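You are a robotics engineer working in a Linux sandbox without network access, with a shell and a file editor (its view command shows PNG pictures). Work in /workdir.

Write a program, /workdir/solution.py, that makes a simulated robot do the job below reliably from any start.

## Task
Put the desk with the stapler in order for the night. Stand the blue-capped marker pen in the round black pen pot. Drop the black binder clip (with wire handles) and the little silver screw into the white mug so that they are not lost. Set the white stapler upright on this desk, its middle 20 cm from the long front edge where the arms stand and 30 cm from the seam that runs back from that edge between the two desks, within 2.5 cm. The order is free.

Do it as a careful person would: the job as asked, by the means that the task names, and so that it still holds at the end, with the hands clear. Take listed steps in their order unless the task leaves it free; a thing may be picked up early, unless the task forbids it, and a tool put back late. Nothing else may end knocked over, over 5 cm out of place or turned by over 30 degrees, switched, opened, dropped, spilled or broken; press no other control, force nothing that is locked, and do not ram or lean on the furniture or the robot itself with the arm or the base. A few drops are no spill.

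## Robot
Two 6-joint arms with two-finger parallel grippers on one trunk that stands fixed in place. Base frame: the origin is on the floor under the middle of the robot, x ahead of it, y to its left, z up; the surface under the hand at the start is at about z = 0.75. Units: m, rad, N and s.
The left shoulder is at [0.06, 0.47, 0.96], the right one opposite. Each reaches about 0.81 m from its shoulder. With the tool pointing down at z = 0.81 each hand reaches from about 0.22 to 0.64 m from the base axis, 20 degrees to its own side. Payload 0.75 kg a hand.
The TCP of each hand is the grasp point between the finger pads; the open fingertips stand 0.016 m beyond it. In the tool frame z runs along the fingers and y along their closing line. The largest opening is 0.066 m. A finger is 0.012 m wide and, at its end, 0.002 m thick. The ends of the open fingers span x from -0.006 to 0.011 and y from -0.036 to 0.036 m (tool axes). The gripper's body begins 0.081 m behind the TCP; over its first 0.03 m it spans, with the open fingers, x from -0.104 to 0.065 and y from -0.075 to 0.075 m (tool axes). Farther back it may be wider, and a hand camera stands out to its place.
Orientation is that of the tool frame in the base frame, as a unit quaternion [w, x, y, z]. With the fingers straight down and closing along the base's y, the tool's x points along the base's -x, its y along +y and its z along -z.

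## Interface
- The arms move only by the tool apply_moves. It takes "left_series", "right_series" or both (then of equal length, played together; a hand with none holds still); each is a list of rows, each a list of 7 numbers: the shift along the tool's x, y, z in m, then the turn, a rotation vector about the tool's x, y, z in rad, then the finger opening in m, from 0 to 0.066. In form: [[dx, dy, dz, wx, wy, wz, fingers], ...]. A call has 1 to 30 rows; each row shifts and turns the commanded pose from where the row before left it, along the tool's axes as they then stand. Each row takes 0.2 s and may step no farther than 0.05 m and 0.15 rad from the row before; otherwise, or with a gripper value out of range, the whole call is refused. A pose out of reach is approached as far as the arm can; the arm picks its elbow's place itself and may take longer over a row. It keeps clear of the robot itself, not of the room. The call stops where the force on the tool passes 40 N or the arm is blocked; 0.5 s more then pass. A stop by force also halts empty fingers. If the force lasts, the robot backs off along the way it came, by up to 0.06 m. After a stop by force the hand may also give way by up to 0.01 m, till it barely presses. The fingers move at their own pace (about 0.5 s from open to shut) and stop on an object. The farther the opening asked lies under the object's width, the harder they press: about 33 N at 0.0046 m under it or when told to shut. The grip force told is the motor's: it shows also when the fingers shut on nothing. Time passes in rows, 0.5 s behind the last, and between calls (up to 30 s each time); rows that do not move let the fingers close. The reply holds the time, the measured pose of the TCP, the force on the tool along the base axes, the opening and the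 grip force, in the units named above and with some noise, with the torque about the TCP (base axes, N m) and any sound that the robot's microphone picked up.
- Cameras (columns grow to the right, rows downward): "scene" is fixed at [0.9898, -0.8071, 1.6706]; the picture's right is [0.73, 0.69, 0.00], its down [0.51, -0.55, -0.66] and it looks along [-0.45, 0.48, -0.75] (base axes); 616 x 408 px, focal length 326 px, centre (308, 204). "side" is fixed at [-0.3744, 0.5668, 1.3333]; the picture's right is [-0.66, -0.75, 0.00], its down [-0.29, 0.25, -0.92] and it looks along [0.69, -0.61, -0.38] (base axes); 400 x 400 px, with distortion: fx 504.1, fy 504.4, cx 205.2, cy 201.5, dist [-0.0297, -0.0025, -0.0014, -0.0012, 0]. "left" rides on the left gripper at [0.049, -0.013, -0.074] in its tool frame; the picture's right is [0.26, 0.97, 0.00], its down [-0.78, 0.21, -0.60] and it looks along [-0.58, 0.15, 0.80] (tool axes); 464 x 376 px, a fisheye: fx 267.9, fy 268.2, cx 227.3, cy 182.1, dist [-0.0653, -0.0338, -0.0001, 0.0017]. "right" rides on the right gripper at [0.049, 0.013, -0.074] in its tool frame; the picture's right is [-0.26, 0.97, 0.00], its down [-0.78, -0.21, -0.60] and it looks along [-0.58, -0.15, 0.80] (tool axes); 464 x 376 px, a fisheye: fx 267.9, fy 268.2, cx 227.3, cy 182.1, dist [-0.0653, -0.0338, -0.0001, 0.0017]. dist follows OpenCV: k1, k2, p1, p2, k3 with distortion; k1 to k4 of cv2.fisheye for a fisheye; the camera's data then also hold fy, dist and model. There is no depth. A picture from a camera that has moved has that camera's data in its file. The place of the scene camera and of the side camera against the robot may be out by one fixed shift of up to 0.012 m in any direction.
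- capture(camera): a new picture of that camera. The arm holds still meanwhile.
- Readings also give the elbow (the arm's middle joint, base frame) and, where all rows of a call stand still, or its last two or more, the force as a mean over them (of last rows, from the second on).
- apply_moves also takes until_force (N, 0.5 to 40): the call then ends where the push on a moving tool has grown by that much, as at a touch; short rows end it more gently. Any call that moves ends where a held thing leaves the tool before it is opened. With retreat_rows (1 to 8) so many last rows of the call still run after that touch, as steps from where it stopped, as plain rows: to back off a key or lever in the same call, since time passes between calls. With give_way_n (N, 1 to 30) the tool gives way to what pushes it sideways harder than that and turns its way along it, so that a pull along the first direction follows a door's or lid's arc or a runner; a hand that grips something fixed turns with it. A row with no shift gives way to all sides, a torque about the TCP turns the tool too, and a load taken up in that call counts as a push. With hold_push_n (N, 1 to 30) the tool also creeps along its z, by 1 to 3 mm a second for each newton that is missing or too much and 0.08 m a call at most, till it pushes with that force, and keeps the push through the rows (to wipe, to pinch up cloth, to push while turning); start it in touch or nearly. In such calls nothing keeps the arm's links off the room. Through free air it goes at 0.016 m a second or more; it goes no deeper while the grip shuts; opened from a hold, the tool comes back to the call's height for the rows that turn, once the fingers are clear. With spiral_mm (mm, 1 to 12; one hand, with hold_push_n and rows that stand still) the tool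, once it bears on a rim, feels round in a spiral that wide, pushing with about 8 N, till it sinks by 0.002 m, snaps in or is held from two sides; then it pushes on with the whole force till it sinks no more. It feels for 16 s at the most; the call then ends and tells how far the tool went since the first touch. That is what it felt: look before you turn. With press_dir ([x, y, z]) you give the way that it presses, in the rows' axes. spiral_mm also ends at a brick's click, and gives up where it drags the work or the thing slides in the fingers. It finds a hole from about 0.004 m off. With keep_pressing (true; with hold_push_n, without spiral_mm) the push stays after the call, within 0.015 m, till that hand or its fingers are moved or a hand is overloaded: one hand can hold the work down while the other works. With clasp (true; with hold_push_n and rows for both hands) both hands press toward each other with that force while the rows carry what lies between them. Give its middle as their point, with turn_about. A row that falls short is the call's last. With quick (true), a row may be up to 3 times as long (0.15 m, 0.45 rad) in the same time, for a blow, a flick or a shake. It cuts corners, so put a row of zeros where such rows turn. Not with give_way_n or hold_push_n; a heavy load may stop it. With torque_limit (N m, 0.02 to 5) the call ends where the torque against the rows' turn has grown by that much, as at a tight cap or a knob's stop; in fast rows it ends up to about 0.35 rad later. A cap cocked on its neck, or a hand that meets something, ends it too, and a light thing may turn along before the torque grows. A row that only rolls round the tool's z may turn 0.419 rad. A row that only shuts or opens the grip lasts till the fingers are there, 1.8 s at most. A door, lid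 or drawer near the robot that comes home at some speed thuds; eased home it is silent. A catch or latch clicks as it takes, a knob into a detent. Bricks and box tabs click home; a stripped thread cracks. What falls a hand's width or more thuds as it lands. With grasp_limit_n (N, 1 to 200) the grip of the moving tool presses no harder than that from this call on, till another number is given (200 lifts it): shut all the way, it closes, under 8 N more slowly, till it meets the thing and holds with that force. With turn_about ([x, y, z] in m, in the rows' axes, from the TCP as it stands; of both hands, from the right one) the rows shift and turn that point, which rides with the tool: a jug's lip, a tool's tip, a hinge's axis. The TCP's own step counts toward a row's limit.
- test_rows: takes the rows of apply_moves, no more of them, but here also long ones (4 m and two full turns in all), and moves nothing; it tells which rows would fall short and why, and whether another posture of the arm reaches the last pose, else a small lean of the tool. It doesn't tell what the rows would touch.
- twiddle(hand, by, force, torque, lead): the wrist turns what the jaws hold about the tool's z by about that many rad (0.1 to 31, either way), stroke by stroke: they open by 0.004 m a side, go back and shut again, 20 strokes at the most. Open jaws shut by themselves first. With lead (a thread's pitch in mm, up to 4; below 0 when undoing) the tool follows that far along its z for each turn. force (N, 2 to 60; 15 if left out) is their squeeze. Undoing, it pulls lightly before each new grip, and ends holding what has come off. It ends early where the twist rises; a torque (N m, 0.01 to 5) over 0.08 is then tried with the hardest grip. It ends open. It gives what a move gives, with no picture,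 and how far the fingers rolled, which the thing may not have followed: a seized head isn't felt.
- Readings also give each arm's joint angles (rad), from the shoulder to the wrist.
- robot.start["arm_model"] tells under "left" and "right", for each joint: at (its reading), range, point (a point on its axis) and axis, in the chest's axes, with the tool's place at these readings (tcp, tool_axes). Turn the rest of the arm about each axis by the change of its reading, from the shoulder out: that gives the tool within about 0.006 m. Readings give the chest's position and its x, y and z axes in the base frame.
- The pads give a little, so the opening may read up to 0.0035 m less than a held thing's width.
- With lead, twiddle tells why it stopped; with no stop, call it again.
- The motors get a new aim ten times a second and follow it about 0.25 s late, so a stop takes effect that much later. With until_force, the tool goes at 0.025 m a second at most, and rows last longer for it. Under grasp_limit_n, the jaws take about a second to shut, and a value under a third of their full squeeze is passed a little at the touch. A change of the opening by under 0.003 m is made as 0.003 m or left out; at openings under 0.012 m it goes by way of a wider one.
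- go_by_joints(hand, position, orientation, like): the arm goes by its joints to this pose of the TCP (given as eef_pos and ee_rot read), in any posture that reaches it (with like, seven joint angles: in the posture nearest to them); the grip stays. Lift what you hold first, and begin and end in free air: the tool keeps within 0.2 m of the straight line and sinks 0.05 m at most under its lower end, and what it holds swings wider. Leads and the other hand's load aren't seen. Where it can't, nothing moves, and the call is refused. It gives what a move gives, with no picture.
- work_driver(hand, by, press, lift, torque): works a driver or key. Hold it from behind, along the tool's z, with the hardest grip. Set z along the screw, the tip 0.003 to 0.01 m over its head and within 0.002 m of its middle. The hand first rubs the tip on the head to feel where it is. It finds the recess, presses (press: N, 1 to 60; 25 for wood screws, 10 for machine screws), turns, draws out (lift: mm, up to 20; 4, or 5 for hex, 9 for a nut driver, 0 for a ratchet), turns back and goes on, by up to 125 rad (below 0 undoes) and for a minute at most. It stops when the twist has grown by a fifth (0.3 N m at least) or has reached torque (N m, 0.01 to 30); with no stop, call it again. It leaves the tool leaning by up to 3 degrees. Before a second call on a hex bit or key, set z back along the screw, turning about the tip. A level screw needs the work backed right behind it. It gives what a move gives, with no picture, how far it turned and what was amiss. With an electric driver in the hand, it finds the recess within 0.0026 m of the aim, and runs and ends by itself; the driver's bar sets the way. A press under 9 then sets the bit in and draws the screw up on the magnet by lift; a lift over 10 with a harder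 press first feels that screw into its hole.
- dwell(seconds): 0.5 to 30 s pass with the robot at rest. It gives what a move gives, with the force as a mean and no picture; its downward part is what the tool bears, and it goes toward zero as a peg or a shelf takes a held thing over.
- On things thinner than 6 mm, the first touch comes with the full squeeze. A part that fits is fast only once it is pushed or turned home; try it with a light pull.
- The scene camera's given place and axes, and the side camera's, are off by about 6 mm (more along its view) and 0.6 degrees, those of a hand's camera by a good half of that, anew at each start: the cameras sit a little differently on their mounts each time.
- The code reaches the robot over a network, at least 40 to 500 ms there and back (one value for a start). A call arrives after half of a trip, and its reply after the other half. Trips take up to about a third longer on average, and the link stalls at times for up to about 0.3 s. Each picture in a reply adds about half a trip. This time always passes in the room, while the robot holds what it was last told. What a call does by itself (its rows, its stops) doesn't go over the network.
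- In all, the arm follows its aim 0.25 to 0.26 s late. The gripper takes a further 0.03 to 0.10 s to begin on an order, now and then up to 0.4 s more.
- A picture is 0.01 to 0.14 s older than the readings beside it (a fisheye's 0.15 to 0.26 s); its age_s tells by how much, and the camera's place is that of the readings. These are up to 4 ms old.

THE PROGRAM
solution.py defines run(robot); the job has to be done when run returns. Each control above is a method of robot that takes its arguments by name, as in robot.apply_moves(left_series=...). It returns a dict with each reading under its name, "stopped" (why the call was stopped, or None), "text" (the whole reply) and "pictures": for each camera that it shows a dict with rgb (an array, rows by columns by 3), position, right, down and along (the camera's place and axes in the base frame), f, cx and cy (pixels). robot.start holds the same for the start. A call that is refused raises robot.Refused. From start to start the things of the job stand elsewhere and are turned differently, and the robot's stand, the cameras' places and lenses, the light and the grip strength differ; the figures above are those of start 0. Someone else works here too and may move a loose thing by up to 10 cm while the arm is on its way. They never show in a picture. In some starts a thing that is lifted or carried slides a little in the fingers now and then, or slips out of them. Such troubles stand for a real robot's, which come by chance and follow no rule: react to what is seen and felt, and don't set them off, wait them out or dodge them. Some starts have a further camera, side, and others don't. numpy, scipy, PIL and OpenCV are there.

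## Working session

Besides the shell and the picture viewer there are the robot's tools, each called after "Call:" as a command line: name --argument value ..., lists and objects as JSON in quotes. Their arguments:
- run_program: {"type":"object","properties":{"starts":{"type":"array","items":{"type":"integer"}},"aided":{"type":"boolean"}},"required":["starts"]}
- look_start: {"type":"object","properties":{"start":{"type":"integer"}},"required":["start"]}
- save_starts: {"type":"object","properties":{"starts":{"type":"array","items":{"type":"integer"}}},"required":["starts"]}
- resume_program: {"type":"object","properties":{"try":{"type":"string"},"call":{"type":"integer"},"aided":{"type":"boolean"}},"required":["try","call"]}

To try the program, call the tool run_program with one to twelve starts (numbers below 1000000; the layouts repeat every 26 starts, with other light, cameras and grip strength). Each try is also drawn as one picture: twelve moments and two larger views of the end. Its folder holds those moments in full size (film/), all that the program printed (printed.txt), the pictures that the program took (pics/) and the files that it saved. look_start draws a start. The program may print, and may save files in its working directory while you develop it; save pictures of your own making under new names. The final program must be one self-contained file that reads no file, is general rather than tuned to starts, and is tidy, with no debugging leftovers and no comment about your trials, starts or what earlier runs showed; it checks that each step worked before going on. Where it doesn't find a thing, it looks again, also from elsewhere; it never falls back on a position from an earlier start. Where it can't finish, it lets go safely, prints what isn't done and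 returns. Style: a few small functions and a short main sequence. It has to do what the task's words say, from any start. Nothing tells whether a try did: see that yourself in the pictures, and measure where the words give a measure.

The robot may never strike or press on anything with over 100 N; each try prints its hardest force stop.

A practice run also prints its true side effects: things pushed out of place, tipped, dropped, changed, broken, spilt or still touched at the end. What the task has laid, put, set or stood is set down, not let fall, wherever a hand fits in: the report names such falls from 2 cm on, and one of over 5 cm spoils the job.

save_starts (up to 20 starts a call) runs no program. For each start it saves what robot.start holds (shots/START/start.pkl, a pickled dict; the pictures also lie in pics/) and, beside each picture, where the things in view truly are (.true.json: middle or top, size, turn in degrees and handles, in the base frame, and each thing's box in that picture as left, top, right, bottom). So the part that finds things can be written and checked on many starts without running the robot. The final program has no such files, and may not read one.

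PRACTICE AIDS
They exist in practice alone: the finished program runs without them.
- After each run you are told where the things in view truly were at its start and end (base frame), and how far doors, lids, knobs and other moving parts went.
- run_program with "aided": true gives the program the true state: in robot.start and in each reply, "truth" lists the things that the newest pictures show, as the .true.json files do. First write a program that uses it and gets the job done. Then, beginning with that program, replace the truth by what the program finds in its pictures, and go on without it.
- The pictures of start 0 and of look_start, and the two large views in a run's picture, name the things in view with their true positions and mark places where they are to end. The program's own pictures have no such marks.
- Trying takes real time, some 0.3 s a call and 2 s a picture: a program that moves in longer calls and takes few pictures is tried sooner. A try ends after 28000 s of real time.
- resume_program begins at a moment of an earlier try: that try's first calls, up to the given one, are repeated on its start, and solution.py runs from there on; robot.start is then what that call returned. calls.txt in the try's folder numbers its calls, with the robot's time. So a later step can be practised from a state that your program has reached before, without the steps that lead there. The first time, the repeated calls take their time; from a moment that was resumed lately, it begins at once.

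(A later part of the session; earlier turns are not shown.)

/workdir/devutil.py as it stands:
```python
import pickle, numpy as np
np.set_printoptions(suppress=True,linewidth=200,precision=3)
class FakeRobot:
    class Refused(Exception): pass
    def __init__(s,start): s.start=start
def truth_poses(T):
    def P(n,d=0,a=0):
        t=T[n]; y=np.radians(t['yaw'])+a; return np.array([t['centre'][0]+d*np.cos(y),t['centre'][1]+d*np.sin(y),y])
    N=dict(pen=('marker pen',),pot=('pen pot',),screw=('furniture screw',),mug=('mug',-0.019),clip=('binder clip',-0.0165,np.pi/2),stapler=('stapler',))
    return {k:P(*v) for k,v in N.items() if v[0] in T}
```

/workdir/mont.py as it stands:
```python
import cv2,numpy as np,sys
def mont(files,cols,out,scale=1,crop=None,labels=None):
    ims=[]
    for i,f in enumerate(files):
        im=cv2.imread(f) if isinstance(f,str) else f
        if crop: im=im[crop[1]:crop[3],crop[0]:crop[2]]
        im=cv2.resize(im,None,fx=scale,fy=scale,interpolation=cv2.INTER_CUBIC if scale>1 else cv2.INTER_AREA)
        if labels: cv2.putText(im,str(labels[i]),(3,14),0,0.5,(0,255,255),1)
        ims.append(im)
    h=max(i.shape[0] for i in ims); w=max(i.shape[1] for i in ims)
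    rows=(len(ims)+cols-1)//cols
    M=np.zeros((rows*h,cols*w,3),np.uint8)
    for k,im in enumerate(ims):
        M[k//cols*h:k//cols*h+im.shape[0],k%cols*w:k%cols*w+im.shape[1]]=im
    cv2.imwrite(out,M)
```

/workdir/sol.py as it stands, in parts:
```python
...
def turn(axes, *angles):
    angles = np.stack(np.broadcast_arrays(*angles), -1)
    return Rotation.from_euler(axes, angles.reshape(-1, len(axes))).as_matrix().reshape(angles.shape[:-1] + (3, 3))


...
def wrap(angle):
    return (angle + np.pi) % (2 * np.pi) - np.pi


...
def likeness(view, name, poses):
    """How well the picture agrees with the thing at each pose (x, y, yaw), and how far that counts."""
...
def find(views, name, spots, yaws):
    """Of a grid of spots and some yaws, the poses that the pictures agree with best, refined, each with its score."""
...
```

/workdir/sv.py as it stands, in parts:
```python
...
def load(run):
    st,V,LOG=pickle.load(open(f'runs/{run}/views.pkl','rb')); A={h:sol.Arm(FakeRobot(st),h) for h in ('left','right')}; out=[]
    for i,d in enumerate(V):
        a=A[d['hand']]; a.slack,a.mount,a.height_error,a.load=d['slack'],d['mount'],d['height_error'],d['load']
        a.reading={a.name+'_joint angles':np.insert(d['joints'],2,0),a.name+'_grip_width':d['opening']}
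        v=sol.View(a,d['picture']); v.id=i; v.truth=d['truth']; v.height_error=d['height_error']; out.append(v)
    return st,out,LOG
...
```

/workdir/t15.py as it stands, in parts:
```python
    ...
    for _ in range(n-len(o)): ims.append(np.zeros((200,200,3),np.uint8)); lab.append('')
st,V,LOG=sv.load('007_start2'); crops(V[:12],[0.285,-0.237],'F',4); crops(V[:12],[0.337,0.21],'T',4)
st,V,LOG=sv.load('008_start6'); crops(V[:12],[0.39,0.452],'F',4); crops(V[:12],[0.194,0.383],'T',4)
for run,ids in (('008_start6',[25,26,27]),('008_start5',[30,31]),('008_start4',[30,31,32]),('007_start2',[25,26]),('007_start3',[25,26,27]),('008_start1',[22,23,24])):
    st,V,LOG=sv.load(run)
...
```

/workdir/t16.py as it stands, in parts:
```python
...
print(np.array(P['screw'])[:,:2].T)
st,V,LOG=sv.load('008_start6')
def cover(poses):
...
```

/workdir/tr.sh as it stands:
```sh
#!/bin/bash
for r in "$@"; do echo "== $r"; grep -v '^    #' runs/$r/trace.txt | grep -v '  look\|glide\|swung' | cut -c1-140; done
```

Call:
run_program --starts '[1,3]' --aided true

```text
start 1: the program ran to its end; ended at 1358 s after 1138 calls; force stops 1, the hardest at 40 N; side effects: none; picture: runs/009_start1/film.png
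truly, at the start (base frame, m): marker pen middle [0.261, -0.16, 0.759], turned -126.0 degrees; pen pot middle [0.479, -0.148, 0.799], turned 90.0 degrees; furniture screw middle [0.404, 0.201, 0.756], turned -28.0 degrees; mug middle [0.576, 0.278, 0.797], turned -12.0 degrees; binder clip middle [0.462, 0.131, 0.758], turned -125.0 degrees; stapler middle [0.617, 0.092, 0.763], turned -81.0 degrees; front right desk top [0.44, -0.15, 0.75], turned -90.0 degrees; stapler arm middle [0.617, 0.091, 0.792], turned to 0.0 degrees (shut 0.0, open 7.0); staple magazine middle [0.616, 0.094, 0.771], turned to -0.0 degrees (shut 0.0, open 6.0)
truly, at the end (base frame, m): marker pen middle [0.473, 0.153, 0.76], turned -120.0 degrees; pen pot middle [0.479, -0.148, 0.799], turned 90.0 degrees; furniture screw middle [0.574, 0.262, 0.763], turned 150.0 degrees; mug middle [0.576, 0.278, 0.797], turned -12.0 degrees; binder clip middle [0.561, 0.284, 0.782], turned 118.0 degrees; stapler middle [0.352, 0.145, 0.763], turned -92.0 degrees; front right desk top [0.44, -0.15, 0.75], turned -90.0 degrees
truly, parts that move: stapler arm turns from 0 (shut) to 7 (open) degrees: 0 at the start, -0.1 to 0.3 on the way, 0 at the end; staple magazine turns from 0 (shut) to 6 (open) degrees: -0 at the start, -0 to 1 on the way, -0 at the end; ball head thumb screw turns from 0 (shut) to 180 (open) degrees: 0 at the start, 0 to 0 on the way, 0 at the end; phone stand cradle turns from 0 (shut) to 50 (open) degrees: 0 at the start, 0 to 0 on the way, 0 at the end; ball head camera plate turns from 0 (shut) to 120 (open) degrees: -0 at the start, -0 to -0 on the way, -0 at the end; clamp jaw slides from 0 (shut) to 32 (open) mm: -0 at the start, -0 to -0 on the way, -0 at the end
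the right arm was stopped: stopped (right hand): the force on the tool passed its limit at 40 N (the readings are from after the stop); the commanded pose is now the measured one
the pot was not found
the fingers came down on something
the stapler is never where it was seen
Not done: the pen was not seen in its place.

start 3: the program ran to its end; ended at 917 s after 675 calls; force stops 0; side effects: none; picture: runs/009_start3/film.png
truly, at the start (base frame, m): marker pen middle [0.362, 0.058, 0.759], turned 169.0 degrees; pen pot middle [0.447, -0.107, 0.799], turned 172.0 degrees; furniture screw middle [0.32, 0.268, 0.756], turned 13.0 degrees; mug middle [0.403, 0.406, 0.797], turned -76.0 degrees; binder clip middle [0.489, 0.039, 0.758], turned -130.0 degrees; stapler middle [0.621, 0.207, 0.763], turned -81.0 degrees; front right desk top [0.44, -0.1, 0.75], turned -90.0 degrees; stapler arm middle [0.621, 0.206, 0.792], turned to 0.0 degrees (shut 0.0, open 7.0); staple magazine middle [0.62, 0.209, 0.771], turned to -0.0 degrees (shut 0.0, open 6.0)
truly, at the end (base frame, m): marker pen middle [0.364, 0.055, 0.759], turned 169.0 degrees; pen pot middle [0.447, -0.107, 0.799], turned 172.0 degrees; mug middle [0.363, 0.375, 0.797], turned -74.0 degrees; binder clip middle [0.358, 0.392, 0.765], turned -82.0 degrees; stapler middle [0.357, 0.2, 0.763], turned -147.0 degrees; front right desk top [0.44, -0.1, 0.75], turned -90.0 degrees; stapler arm middle [0.355, 0.199, 0.792], turned to 0.0 degrees (shut 0.0, open 7.0)
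truly, parts that move: stapler arm turns from 0 (shut) to 7 (open) degrees: 0 at the start, 0 to 0 on the way, 0 at the end; staple magazine turns from 0 (shut) to 6 (open) degrees: -0 at the start, -0 to -0 on the way, -0 at the end; ball head thumb screw turns from 0 (shut) to 180 (open) degrees: 0 at the start, 0 to 0 on the way, 0 at the end; phone stand cradle turns from 0 (shut) to 50 (open) degrees: 0 at the start, 0 to 0 on the way, 0 at the end; ball head camera plate turns from 0 (shut) to 120 (open) degrees: -0 at the start, -0 to -0 on the way, -0 at the end; clamp jaw slides from 0 (shut) to 32 (open) mm: -0 at the start, -0 to -0 on the way, -0 at the end
the pot was not found
Not done: the pen was not seen in its place.
```

```bash
cd /workdir && ./tr.sh 009_start1 009_start3 | cut -c1-110 | head -230
```

```text
== 009_start1
slack (-13,-11,10) mount (-6,51,22)
slack (-21,3,-33) mount (-2,-3,48)
seam (455)
seam (759)
  find pot 0 12 -> (475,-148) 0 deg score 0.55 next 0.13 err (-4,0) 0
  find mug 0 12 -> (556,287) 0 deg score 0.87 next 0.40 err (-1,5) 0
handle -8 -12.0
  find stapler 0 12 -> (614,96) 280 deg score 0.76 next 0.33 err (-3,4) 1
  find pen 0 12 -> (258,-160) 234 deg score 0.82 next 0.51 err (-3,0) 0
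  find clip 0 12 -> (449,143) 326 deg score 0.89 next 0.55 err (1,3) 1
  find screw 0 12 -> (400,204) 0 deg score 0.85 next 0.65 err (-4,3) 0
seam (452)
seam (766)
PLAN pen left cost 1.25 point (-46,0,9) tilt -32 roll 0 (286,-122,770) None
  find pen 14 1 -> (262,-158) 235 deg score 0.72  err (1,2) 1
  feel False off (-0,1,-2) herr (0)
  find pen 15 1 -> (263,-159) 235 deg score 0.58  err (2,1) 1
  feel True off (2,-0,18) herr (0)
  find pen 16 1 -> (263,-160) 235 deg score 0.36  err (2,0) 1
PICKED pen w 15.7
  find pot 17 1 -> (448,-175) 0 deg score 0.00  err (-31,-27) 0
  find pot 18 12 -> (472,-150) 0 deg score 0.61 next 0.13 err (-7,-2) 0
  find pot 30 1 -> (445,-177) 0 deg score 0.00  err (-34,-29) 0
  find pot 31 12 -> (477,-151) 0 deg score 0.58 next 0.12 err (-2,-3) 0
  find pot 43 12 -> (476,-150) 0 deg score 0.58 next 0.16 err (-3,-2) 0
  find pot 55 12 -> (477,-152) 0 deg score 0.65 next 0.20 err (-2,-4) 0
RETRY in swing the right arm was stopped: stopped (right hand): the force on the tool passed its limit at 40 N
RETRY in put_in the right arm was stopped: stopped (right hand): the force on the tool passed its limit at 40 
RETRY in swing a move was refused: it found no way there; nothing moved
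RETRY in set_down a move was refused: it found no way there; nothing moved
  feel True off (1,-1,21) herr (2)
BACKED OFF
  find pen 67 12 -> (491,166) 299 deg score 0.85 next 0.46 err (-2,4) 0
PLAN pen left cost 1.32 point (-46,0,9) tilt -16 roll 10 (467,204,773) None
  find pen 79 1 -> (489,168) 300 deg score 0.73  err (-4,6) 1
  feel False off (1,1,1) herr (2)
  find pen 80 1 -> (490,171) 299 deg score 0.56  err (-3,9) 0
  feel True off (2,-0,13) herr (2)
  find pen 81 1 -> (492,168) 299 deg score 0.46  err (-1,6) 0
PICKED pen w 15.6
  find pot 82 1 -> (450,-179) 0 deg score 0.00  err (-29,-31) 0
  find pot 83 12 -> (475,-149) 0 deg score 0.59 next 0.13 err (-4,-1) 0
  find pot 95 12 -> (476,-149) 0 deg score 0.59 next 0.25 err (-3,-1) 0
  find pot 107 12 -> (477,-153) 0 deg score 0.63 next 0.18 err (-2,-5) 0
RETRY in put_in the pot was not found
  feel True off (2,-1,26) herr (-1)
  find pen 119 1 -> (495,163) -61 deg score 0.82  err (-1,3) 0
SET_DOWN pen True
BACKED OFF
PUT_AWAY pen False
PLAN screw left cost 0.03 point (0,0,6) tilt 0 roll 0 (402,200,767) None
  find screw 120 1 -> (400,205) 0 deg score 0.72  err (-4,4) 0
  feel False off (0,0,-0) herr (-1)
  find screw 121 1 -> (401,204) 0 deg score 0.64  err (-3,3) 0
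  feel True off (1,-0,17) herr (-1)
  find screw 122 1 -> (408,210) 0 deg score 0.67  err (4,9) 0
  feel True off (1,-1,16) herr (0)
  find screw 123 1 -> (403,207) 0 deg score 0.71  err (-1,6) 0
  feel True off (1,0,16) herr (0)
  find screw 124 1 -> (406,209) 0 deg score 0.65  err (2,8) 0
PICKED screw w 11.9
  find mug 125 1 -> (556,290) 0 deg score 0.82  err (-1,8) 0
  feel False off (-1,-0,-1) herr (0)
  find mug 126 1 -> (557,285) 0 deg score 0.86  err (-1,3) 0
  new 88
PUT_IN screw True
PUT_AWAY screw True
PLAN clip left cost 1.20 point (-2,0,7) tilt -8 roll 0 (450,142,768) None
  find clip 127 1 -> (447,144) 331 deg score 0.85  err (1,2) 2
  feel False off (-1,2,-2) herr (0)
  find clip 128 1 -> (447,146) 328 deg score 0.86  err (1,4) -1
  feel True off (1,-1,15) herr (0)
  find clip 129 1 -> (447,144) 331 deg score 0.81  err (1,3) 2
PICKED clip w 31.0
  find mug 130 1 -> (556,290) 0 deg score 0.76  err (-1,8) 0
  feel False off (-0,-0,-1) herr (-1)
  find mug 131 1 -> (557,284) 0 deg score 0.86  err (-0,2) 0
  new 1151
PUT_IN clip True
PUT_AWAY clip True
PLAN stapler left cost 1.58 point (-10,0,17) tilt -32 roll 0 (612,106,776) None
  find stapler 132 1 -> (616,95) 276 deg score 0.47  err (-1,3) -3
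  feel False off (1,-2,2) herr (-1)
  find stapler 133 1 -> (592,79) 287 deg score 0.35  err (-25,-13) 8
  feel True off (3,-0,16) herr (-1)
  find stapler 134 1 -> (581,57) 295 deg score 0.30  err (-16,-29) 6
  feel True off (2,-1,15) herr (-0)
  find stapler 135 1 -> (570,31) 301 deg score 0.44  err (-8,-45) 13
  feel True off (2,-0,16) herr (-1)
  find stapler 136 1 -> (594,37) 274 deg score 0.27  err (41,-29) -12
PICKED stapler w 24.3
  feel True off (1,0,28) herr (-1)
  find stapler 137 1 -> (363,162) 177 deg score 0.27  err (-37,10) -3
SET_DOWN stapler False
PLAN stapler left cost 0.07 point (-10,0,17) tilt -8 roll 0 (358,152,776) None
  find stapler 138 1 -> (357,161) 179 deg score 0.36  err (-43,9) -1
  feel False off (-0,1,-0) herr (-1)
  find stapler 139 1 -> (372,168) 167 deg score 0.32  err (-28,16) -13
  feel True off (2,-2,19) herr (-1)
  find stapler 140 1 -> (394,184) 188 deg score 0.66  err (-5,28) 11
  feel True off (2,-0,16) herr (1)
  find stapler 141 1 -> (390,209) 205 deg score 0.39  err (-14,34) 18
  feel True off (1,-2,37) herr (1)
RETRY in pick the fingers came down on something
BACKED OFF
PLAN stapler left cost 0.07 point (-10,0,17) tilt 8 roll 0 (394,210,774) None
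  find stapler 142 1 -> (400,204) 194 deg score 0.45  err (3,6) -1
  feel False off (1,2,0) herr (1)
  find stapler 143 1 -> (379,226) 210 deg score 0.25  err (-18,28) 15
PLAN stapler left cost 0.04 point (-10,0,17) tilt 8 roll 0 (404,205,774) None
  find stapler 144 1 -> (399,203) 193 deg score 0.42  err (2,5) -2
  feel False off (-1,0,0) herr (1)
  find stapler 145 1 -> (379,224) 209 deg score 0.24  err (-18,26) 14
  feel True off (1,-1,16) herr (1)
  find stapler 146 1 -> (408,215) 176 deg score 0.47  err (11,17) -19
  feel True off (1,-1,16) herr (0)
  find stapler 147 1 -> (403,242) 202 deg score 0.55  err (7,41) 9
  feel True off (1,0,16) herr (-0)
  find stapler 148 1 -> (393,267) 214 deg score 0.50  err (2,42) 7
PICKED stapler w 31.0
  feel True off (2,-1,18) herr (0)
  find stapler 149 1 -> (329,145) -166 deg score 0.56  err (-3,4) -1
SET_DOWN stapler False
PLAN stapler left cost 0.11 point (-10,0,17) tilt 0 roll 0 (344,148,775) None
  find stapler 150 1 -> (319,144) -165 deg score 0.43  err (-13,3) 0
  feel False off (-1,-2,-0) herr (0)
  find stapler 151 1 -> (320,174) -151 deg score 0.17  err (-12,33) 14
PLAN stapler left cost 0.02 point (-10,0,17) tilt 0 roll 0 (334,148,775) None
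  find stapler 152 1 -> (330,146) -165 deg score 0.54  err (-2,5) -0
  feel False off (-1,1,-1) herr (0)
  find stapler 153 1 -> (332,173) -157 deg score 0.13  err (0,32) 8
  feel True off (1,-1,16) herr (0)
  find stapler 154 1 -> (347,171) -186 deg score 0.41  err (15,30) -21
  feel True off (1,-1,16) herr (0)
  find stapler 155 1 -> (362,194) -186 deg score 0.50  err (32,41) -26
  feel True off (1,-1,16) herr (1)
  find stapler 156 1 -> (339,179) -165 deg score 0.29  err (12,14) -14
PICKED stapler w 31.5
  feel True off (3,-3,18) herr (1)
  find stapler 157 1 -> (376,173) 142 deg score 0.08  err (72,31) -43
SET_DOWN stapler False
PLAN stapler left cost 0.11 point (-10,0,17) tilt 16 roll 0 (368,148,773) None
  find stapler 158 1 -> (373,183) 162 deg score 0.03  err (69,41) -23
  find stapler 159 12 -> (301,146) 186 deg score 0.79 next 0.37 err (-3,4) 1
PLAN stapler left cost 0.25 point (-10,0,17) tilt -16 roll -0 (314,147,776) None
  find stapler 171 1 -> (290,148) 186 deg score 0.28  err (-14,6) 1
  find stapler 172 12 -> (301,145) 186 deg score 0.79 next 0.35 err (-3,3) 1
PLAN stapler left cost 0.49 point (-10,0,17) tilt 32 roll -0 (320,147,771) None
  find stapler 184 1 -> (302,145) 185 deg score 0.66  err (-2,3) 0
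  feel False off (-0,-1,1) herr (1)
  find stapler 185 1 -> (319,173) 191 deg score 0.32  err (15,31) 6
  feel True off (-1,-1,21) herr (1)
  find stapler 186 1 -> (340,201) 197 deg score 0.32  err (32,40) 2
  feel True off (-0,-0,16) herr (5)
  find stapler 187 1 -> (364,193) 179 deg score 0.25  err (58,17) -28
PICKED stapler w 31.2
  feel True off (1,-1,18) herr (5)
  find stapler 188 1 -> (331,182) -145 deg score 0.16  err (9,63) -12
SET_DOWN stapler False
PLAN stapler left cost 0.34 point (-10,0,17) tilt 24 roll 0 (354,154,772) None
  find stapler 189 1 -> (322,125) -134 deg score 0.43  err (0,6) -1
PLAN stapler left cost 0.53 point (-10,0,17) tilt 24 roll 0 (324,127,772) None
  find stapler 190 1 -> (295,96) -137 deg score 0.41  err (-27,-23) -4
PLAN stapler left cost 0.09 point (-10,0,17) tilt -8 roll 0 (299,100,776) None
  find stapler 191 1 -> (311,111) -136 deg score 0.62  err (-11,-8) -3
PLAN stapler left cost 0.04 point (-10,0,17) tilt -8 roll 0 (316,115,776) None
  find stapler 192 1 -> (326,126) -135 deg score 0.65  err (4,7) -2
PLAN stapler left cost 0.48 point (-10,0,17) tilt 24 roll 0 (327,128,772) None
  find stapler 193 1 -> (295,96) -136 deg score 0.38  err (-27,-23) -3
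PLAN stapler left cost 0.08 point (-10,0,17) tilt -8 roll 0 (299,100,776) None
  find stapler 194 1 -> (310,110) -135 deg score 0.64  err (-12,-9) -2
RETRY in pick the stapler is never where it was seen
BACKED OFF
PLAN stapler left cost 0.05 point (-10,0,17) tilt -8 roll 0 (314,114,776) None
  find stapler 195 1 -> (319,120) -136 deg score 0.64  err (-3,1) -3
  feel False off (0,0,1) herr (5)
  find stapler 196 1 -> (304,142) -112 deg score 0.35  err (-18,23) 21
  feel True off (0,-1,12) herr (5)
  find stapler 197 1 -> (283,145) -92 deg score 0.42  err (-24,11) 27
  feel True off (0,-1,16) herr (0)
  find stapler 198 1 -> (302,156) -70 deg score 0.18  err (16,12) 36
PICKED stapler w 31.1
  feel True off (2,-2,21) herr (0)
  find stapler 199 1 -> (353,162) -91 deg score 0.37  err (0,15) -2
SET_DOWN stapler False
PLAN stapler left cost 0.27 point (-10,0,17) tilt 24 roll 0 (353,164,772) None
  find stapler 200 1 -> (352,173) -90 deg score 0.45  err (-1,26) -1
  feel False off (3,-3,1) herr (0)
  find stapler 201 1 -> (371,152) -69 deg score 0.28  err (18,5) 20
PLAN stapler left cost 0.24 point (-10,0,17) tilt 24 roll 0 (352,176,772) None
  find stapler 202 1 -> (353,154) -89 deg score 0.49  err (0,7) 0
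  feel False off (0,-1,0) herr (0)
  find stapler 203 1 -> (355,173) -81 deg score 0.20  err (2,26) 8
  feel True off (1,-3,18) herr (0)
  find stapler 204 1 -> (357,152) -84 deg score 0.55  err (4,5) 5
PICKED stapler w 31.3
  feel True off (1,-1,21) herr (2)
  find stapler 205 1 -> (352,152) -92 deg score 0.78  err (0,7) -0
SET_DOWN stapler True
PUT_AWAY stapler True
end calls 1137 clock 1358.1 real 1933
== 009_start3
slack (-10,0,-3) mount (27,13,-48)
slack (-2,-20,47) mount (-27,-23,67)
seam (502)
seam (759)
  find pot 0 12 -> (447,-112) 0 deg score 0.69 next 0.27 err (-0,-5) 0
  find mug 0 12 -> (398,425) 0 deg score 0.94 next 0.49 err (-1,1) 0
handle -74 -76.0
  find stapler 0 12 -> (619,210) 280 deg score 0.87 next 0.27 err (-2,3) 1
  find pen 0 12 -> (362,57) 169 deg score 0.83 next 0.57 err (-0,-1) 0
  find clip 0 12 -> (478,47) 319 deg score 0.87 next 0.46 err (2,-2) -1
  find screw 0 12 -> (319,266) 0 deg score 0.86 next 0.68 err (-1,-2) 0
seam (502)
seam (765)
PLAN pen left cost 0.48 point (46,0,9) tilt -24 roll 0 (317,65,770) None
  find pen 14 1 -> (360,59) 169 deg score 0.84  err (-2,1) -0
  feel False off (0,-0,1) herr (0)
  find pen 15 1 -> (360,60) 169 deg score 0.82  err (-2,2) -0
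  feel True off (1,0,16) herr (0)
  find pen 16 1 -> (362,59) 169 deg score 0.71  err (0,1) 0
PICKED pen w 18.9
  find pot 17 1 -> (420,-139) 0 deg score 0.00  err (-27,-32) 0
  find pot 18 12 -> (449,-112) 0 deg score 0.65 next 0.18 err (2,-5) 0
  find pot 30 1 -> (422,-139) 0 deg score 0.00  err (-25,-32) 0
  find pot 31 12 -> (449,-113) 0 deg score 0.65 next 0.17 err (2,-6) 0
  find pot 43 1 -> (422,-140) 0 deg score 0.00  err (-25,-33) 0
  find pot 44 12 -> (448,-112) 0 deg score 0.66 next 0.23 err (1,-5) 0
  find pot 56 12 -> (449,-113) 0 deg score 0.68 next 0.21 err (2,-6) 0
```

```bash
cd /workdir && python3 sv.py 009_start1 17 82 122 132 137 138 149 150 171 190 192 200; grep -B8 -A12 'RETRY in swing the right' runs/009_start1/trace.txt | cut -c1-170; grep -B4 'RETRY in swing a move' runs/009_start1/trace.txt | cut -c1-170
```

```text
    #181 t232 go_by r n1 d(0,0,0) p (400,-350,1040) F (16,9,6) w 66.0  
  swung to (400,-350,1040)
  look 65 right
    #183 t234 go_by r n1 d(0,0,0) p (378,-81,1022) F (-17,-28,-12) w 66.0  
  swung to (378,-81,1022)
  look 66 right
  find pot 55 12 -> (477,-152) 0 deg score 0.65 next 0.20 err (-2,-4) 0
    #185 t239 go_by r n1 d(0,0,0) p (396,-115,1032) F (-20,-24,-14) w 66.0 stopped (right hand): the force on the tool passed its limit at 40 N (the readings are from aft
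RETRY in swing the right arm was stopped: stopped (right hand): the force on the tool passed its limit at 40 N (the readings are from after the stop); the commanded pose 
RETRY in put_in the right arm was stopped: stopped (right hand): the force on the tool passed its limit at 40 N (the readings are from after the stop); the commanded pose
    #186 t240 go_by l n1 d(0,0,0) p (433,195,1076) F (-15,10,-8) w 15.7  
RETRY in swing a move was refused: it found no way there; nothing moved
RETRY in set_down a move was refused: it found no way there; nothing moved
    #187 t241 apply l n2 d(5,-5,-8) p (431,195,1070) F (18,-10,7) w 15.7  left joints allow a turn about the tool's z of: [2.269, -3.665] stops so far: 1, the hardest at 
    # miss (14,-1,-5)
    #188 t242 apply l n2 d(5,9,23) p (434,196,1063) F (2,-2,6) w 15.7  left joints allow a turn about the tool's z of: [2.269, -3.665] stops so far: 1, the hardest at 40 
    # miss (-5,-15,11)
    #189 t243 apply l n2 d(0,-2,7) p (433,194,1056) F (3,-1,6) w 15.7  left joints allow a turn about the tool's z of: [2.269, -3.665] stops so far: 1, the hardest at 40 
    # miss (-2,-2,12)
    #190 t244 apply l n2 d(2,1,6) p (432,194,1050) F (3,-1,6) w 15.7  left joints allow a turn about the tool's z of: [2.269, -3.665] stops so far: 1, the hardest at 40 N
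    # miss (1,3,13)
    #185 t239 go_by r n1 d(0,0,0) p (396,-115,1032) F (-20,-24,-14) w 66.0 stopped (right hand): the force on the tool passed its limit at 40 N (the readings are from aft
RETRY in swing the right arm was stopped: stopped (right hand): the force on the tool passed its limit at 40 N (the readings are from after the stop); the commanded pose 
RETRY in put_in the right arm was stopped: stopped (right hand): the force on the tool passed its limit at 40 N (the readings are from after the stop); the commanded pose
    #186 t240 go_by l n1 d(0,0,0) p (433,195,1076) F (-15,10,-8) w 15.7  
RETRY in swing a move was refused: it found no way there; nothing moved
```

View /workdir/v/a.png

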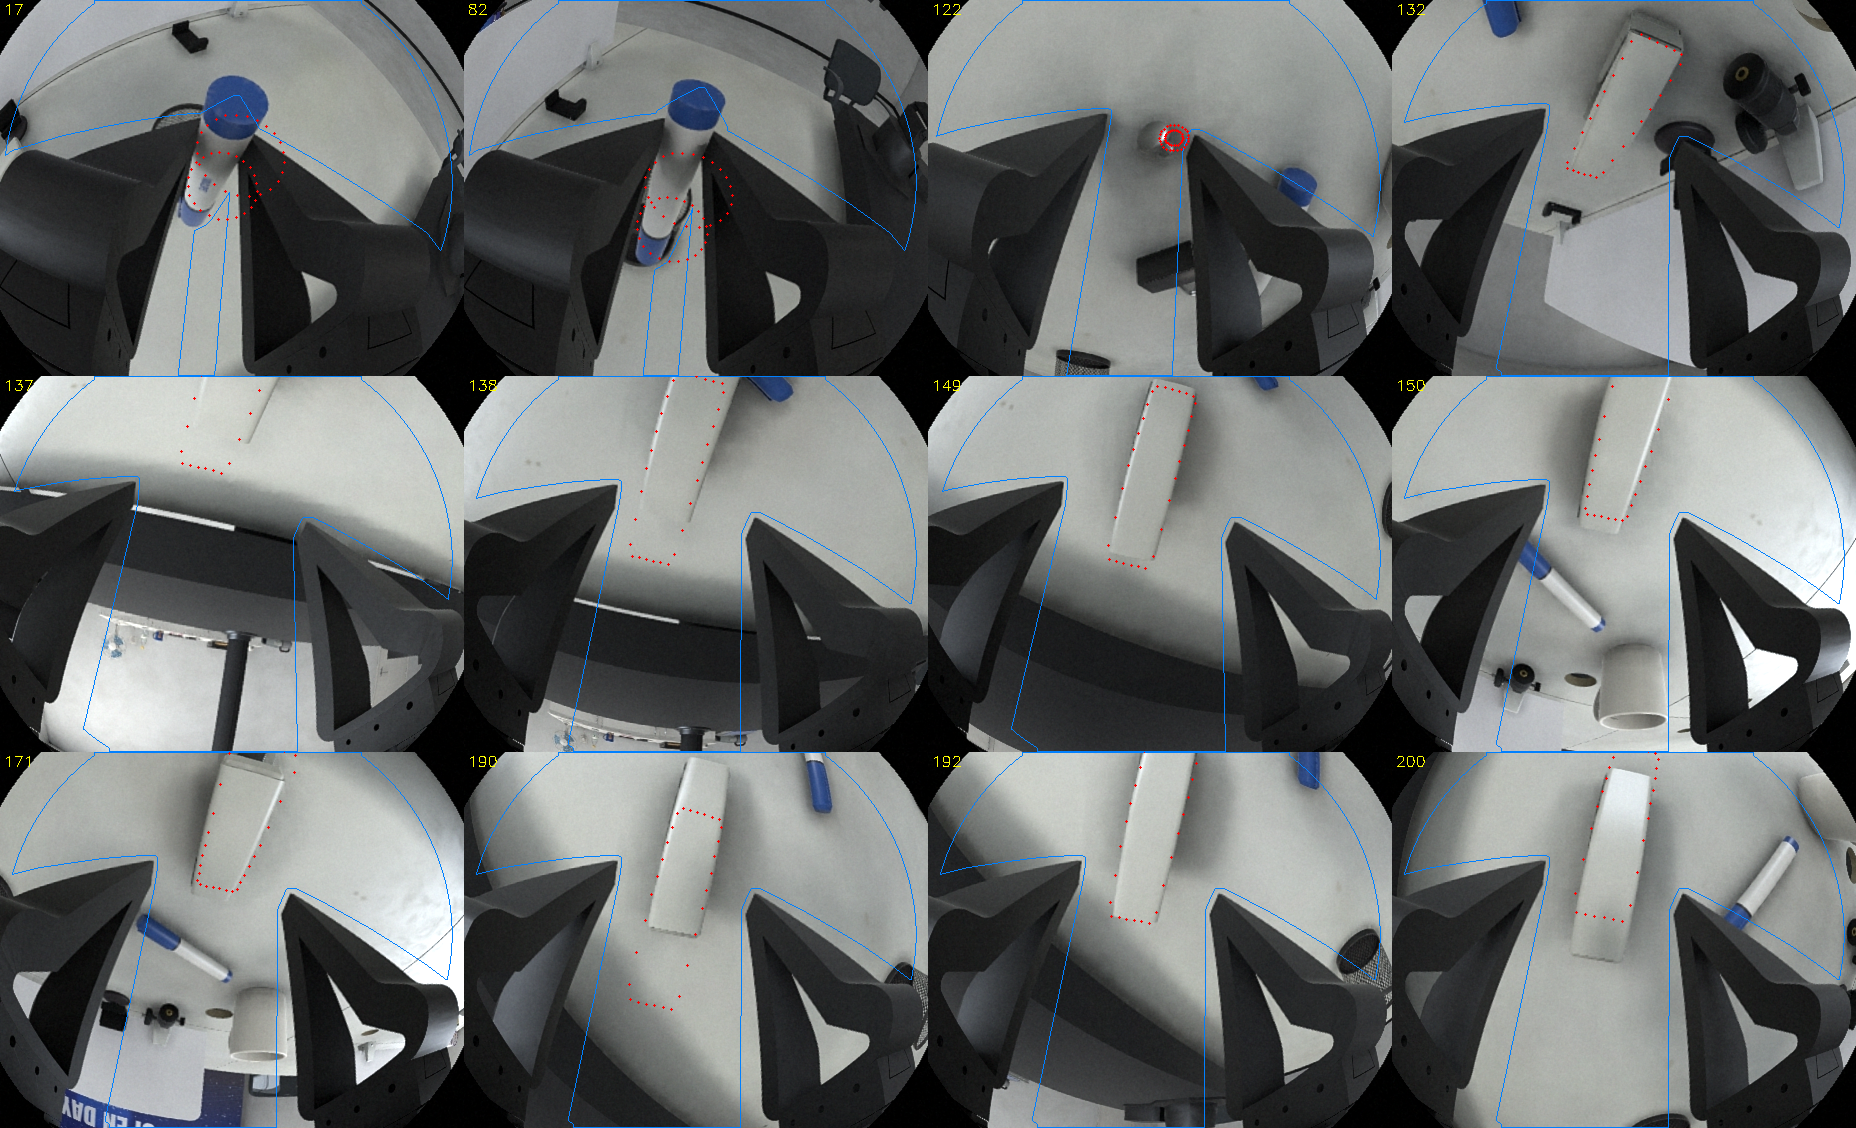

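```bash
cd /workdir && cat > t17.py <<'E'
import sv,sol,sys,pickle
from devutil import *
rows=[]
for run,mx in (('007_start2',99),('008_start4',99),('008_start5',99),('008_start6',99),('009_start1',0),('009_start3',60)):
    if not mx: 
        st,V,LOG=sv.load(run); V=V[:14]+V[132:]
    else: st,V,LOG=sv.load(run); V=V[:mx]
    for v in V:
        T=truth_poses({t['name']:t for t in v.truth or []}).get('stapler')
        if T is None or len(v.load): continue
        sight=v.eye-np.r_[T[:2],0.79]; d=np.linalg.norm(sight)
        w=sol.likeness(v,'stapler',T[None])[1][0]/min(0.35/np.linalg.norm(v.eye-np.r_[T[:2],0.75]),1)**3
        if w<0.6 or d>0.45: continue
        spots=np.stack(np.meshgrid(*map(np.arange,T[:2]-0.027,T[:2]+0.028,[0.006]*2),indexing='ij'),-1)
        p,s=max(sol.find([v],'stapler',spots,T[2]+np.arange(-1,2)*np.pi/12),key=lambda a:a[1])
        e=sol.turn('Z',-T[2])[:2,:2]@(p-T)[:2]; l=sol.turn('Z',-T[2])@sight
        rows.append((d,np.degrees(np.arctan2(l[0],l[2])),np.degrees(np.arctan2(l[1],l[2])),s,*(e*1e3),np.degrees(sol.wrap(p[2]-T[2])),int(run[-1]),v.id))
    del V
for r in sorted(rows):
    if r[0]>0.11: print('d %.2f along %4.0f side %4.0f score %.2f err %4.0f %4.0f %4.0f  %d:%d'%r)
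E
python3 t17.py
cat > t18.py <<'E'
from t11 import *
A=[]
for run in ['008_start1','008_start4','008_start5','008_start6','009_start1','009_start3']:
    st=pickle.load(open(f'runs/{run}/views.pkl','rb'))[0]
    for n,name,k,rep in pickle.load(open(f'runs/{run}/calls.pkl','rb')):
        h=k.get('hand') or ('left' if 'left_series' in k else 'right')
        if rep[h+'_eef_pos'][2]>0.79: A.append((rep[h+'_joint angles'][3],np.linalg.norm(rep[h+'_force']),rep[h+'_joint angles'][5]))
A=np.array(A); print(sol.Arm(FakeRobot(st),'left').links)
for lo in np.arange(0.2,2.2,0.1):
    f=A[(A[:,0]>=lo)&(A[:,0]<lo+0.1),1]
    if len(f): print('%.1f n%d med %.0f max %.0f'%(lo,len(f),np.median(f),f.max()))
E
python3 t18.py
```

```text
d 0.14 along  -17 side   -4 score 0.64 err   15   -3   -2  1:194
d 0.14 along  -17 side   -4 score 0.63 err   19   -3   -1  1:191
d 0.15 along  -10 side    3 score 0.68 err    2    0   -0  6:41
d 0.15 along   -3 side   -4 score 0.26 err    9   -0    1  1:202
d 0.15 along  -18 side    1 score 0.28 err   20    0    2  2:33
d 0.15 along    2 side   -4 score 0.45 err  -26   -0   -1  1:200
d 0.15 along    5 side   -5 score 0.39 err   18   -4   -5  1:193
d 0.15 along  -10 side   -4 score 0.44 err   11   -4   -4  1:189
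d 0.15 along   13 side    2 score 0.58 err    2   -5   -0  1:150
d 0.15 along  -18 side    4 score 0.55 err    4    3    2  2:39
d 0.15 along    6 side   -5 score 0.39 err  -13   -5    0  1:190
d 0.15 along  -24 side   -4 score 0.66 err    6   -3   -3  1:195
d 0.15 along  -11 side   -5 score 0.89 err   11   -5    1  5:32
d 0.15 along   32 side    3 score 0.37 err   25   -7    3  1:171
d 0.15 along   17 side    1 score 0.40 err    7   -4    0  1:152
d 0.15 along  -24 side   -2 score 0.64 err    1   -3   -3  1:192
d 0.15 along  -10 side    6 score 0.61 err    2    2    0  4:40
d 0.15 along  -15 side    4 score 0.86 err    2    2    1  6:33
d 0.16 along   -9 side  -10 score 0.38 err  -15   -6    0  1:142
d 0.16 along  -23 side   -0 score 0.87 err    4   -0    3  2:32
d 0.16 along  -13 side   -5 score 0.42 err   -3   -5   -2  1:144
d 0.16 along  -23 side    3 score 0.66 err    2   -3    0  1:184
d 0.16 along  -16 side   -4 score 0.36 err  -12   -1    0  1:199
d 0.16 along  -16 side    3 score 0.89 err   -2    1    1  4:34
d 0.16 along  -10 side   -5 score 0.63 err   -2   -5   -1  1:149
d 0.17 along    5 side   -3 score 0.78 err   -7   -0   -0  1:205
d 0.17 along  -54 side  -18 score 0.42 err   -9   -2   -0  1:132
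d 0.20 along  -32 side    4 score 0.85 err    2    1    1  1:188
d 0.32 along   -0 side   -9 score 0.40 err    3   -5   -0  2:40
d 0.32 along   -3 side    5 score 0.58 err    0   -1   -0  4:41
d 0.32 along  -13 side   -3 score 0.81 err   -2   -4   -0  6:42
d 0.33 along    4 side    2 score 0.76 err    9    4    0  2:44
d 0.35 along  -13 side   -7 score 0.85 err    4   -3    1  1:160
d 0.35 along  -13 side   -7 score 0.86 err    4   -3    0  1:173
d 0.35 along   -4 side   15 score 0.54 err    5    0   -1  4:45
d 0.36 along  -48 side  -22 score 0.47 err   -2   -1    2  6:24
d 0.37 along  -29 side  -13 score 0.80 err   -2   -3   -0  2:42
d 0.37 along   -3 side  -27 score 0.85 err   -4    3    1  6:4
d 0.38 along  -31 side   -9 score 0.57 err   -7   -1    1  6:2
d 0.38 along  -27 side  -19 score 0.65 err   -5   -6   -1  4:2
d 0.38 along  -21 side  -19 score 0.77 err   -5   -1    1  3:3
d 0.39 along  -14 side  -29 score 0.80 err   -1   -1    1  6:0
d 0.39 along  -10 side  -31 score 0.81 err   14    0    1  5:4
d 0.39 along  -10 side  -32 score 0.81 err   11   -8    1  5:41
d 0.40 along  -11 side  -32 score 0.82 err   -9    2    1  1:5
d 0.40 along  -17 side  -30 score 0.38 err   -3  -13   -2  4:44
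d 0.40 along  -57 side   38 score 0.71 err   -4    3   -1  6:10
d 0.40 along  -67 side  -38 score 0.51 err  -29  -11   -1  4:28
d 0.40 along    2 side  -34 score 0.82 err   -5   -4    3  4:4
d 0.41 along  -37 side  -15 score 0.48 err    4   -1   -2  5:2
d 0.41 along  -37 side  -16 score 0.48 err    5   -2    0  5:39
d 0.41 along  -30 side  -19 score 0.74 err   -3   -2    2  3:2
d 0.41 along   -8 side  -35 score 0.80 err   -0   -1    2  4:0
d 0.41 along  -58 side   37 score 0.69 err   -2   -2   -0  4:10
d 0.42 along  -21 side  -34 score 0.70 err    7  -10    1  5:0
d 0.42 along   -3 side  -36 score 0.80 err   -1   -0    1  3:1
d 0.42 along  -34 side  -19 score 0.77 err   -4   -4    1  4:1
d 0.42 along  -36 side  -15 score 0.54 err   -8   -3   -2  1:3
d 0.43 along  -34 side  -25 score 0.76 err   -3   -2    1  2:1
d 0.43 along  -27 side  -36 score 0.66 err   -9  -15   -0  6:45
d 0.44 along  -13 side   40 score 0.61 err    1    2   -1  1:170
d 0.44 along  -13 side   40 score 0.58 err    1    4   -2  1:183
d 0.44 along   -7 side  -40 score 0.78 err    4  -10   -0  2:0
d 0.44 along   -3 side   41 score 0.61 err   -2    0    1  6:51
d 0.44 along  -56 side  -26 score 0.55 err  -22   -8    0  4:29
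d 0.45 along  -21 side  -39 score 0.59 err    0  -10    1  1:176
d 0.45 along   28 side  -36 score 0.78 err    7   -7    3  1:11
d 0.45 along  -21 side  -39 score 0.58 err   -1  -10    3  1:163
[0.306 0.3   0.2  ]
0.4 n12 med 33 max 36
0.5 n15 med 30 max 36
0.6 n14 med 25 max 36
0.7 n84 med 26 max 37
0.8 n117 med 28 max 34
0.9 n131 med 26 max 33
1.0 n89 med 20 max 28
1.1 n42 med 14 max 25
1.2 n86 med 20 max 27
1.3 n81 med 17 max 24
1.4 n74 med 9 max 24
1.5 n88 med 9 max 22
1.6 n109 med 9 max 21
1.7 n230 med 13 max 19
1.8 n149 med 14 max 18
1.9 n53 med 9 max 17
2.0 n17 med 13 max 17
2.1 n41 med 8 max 17
```

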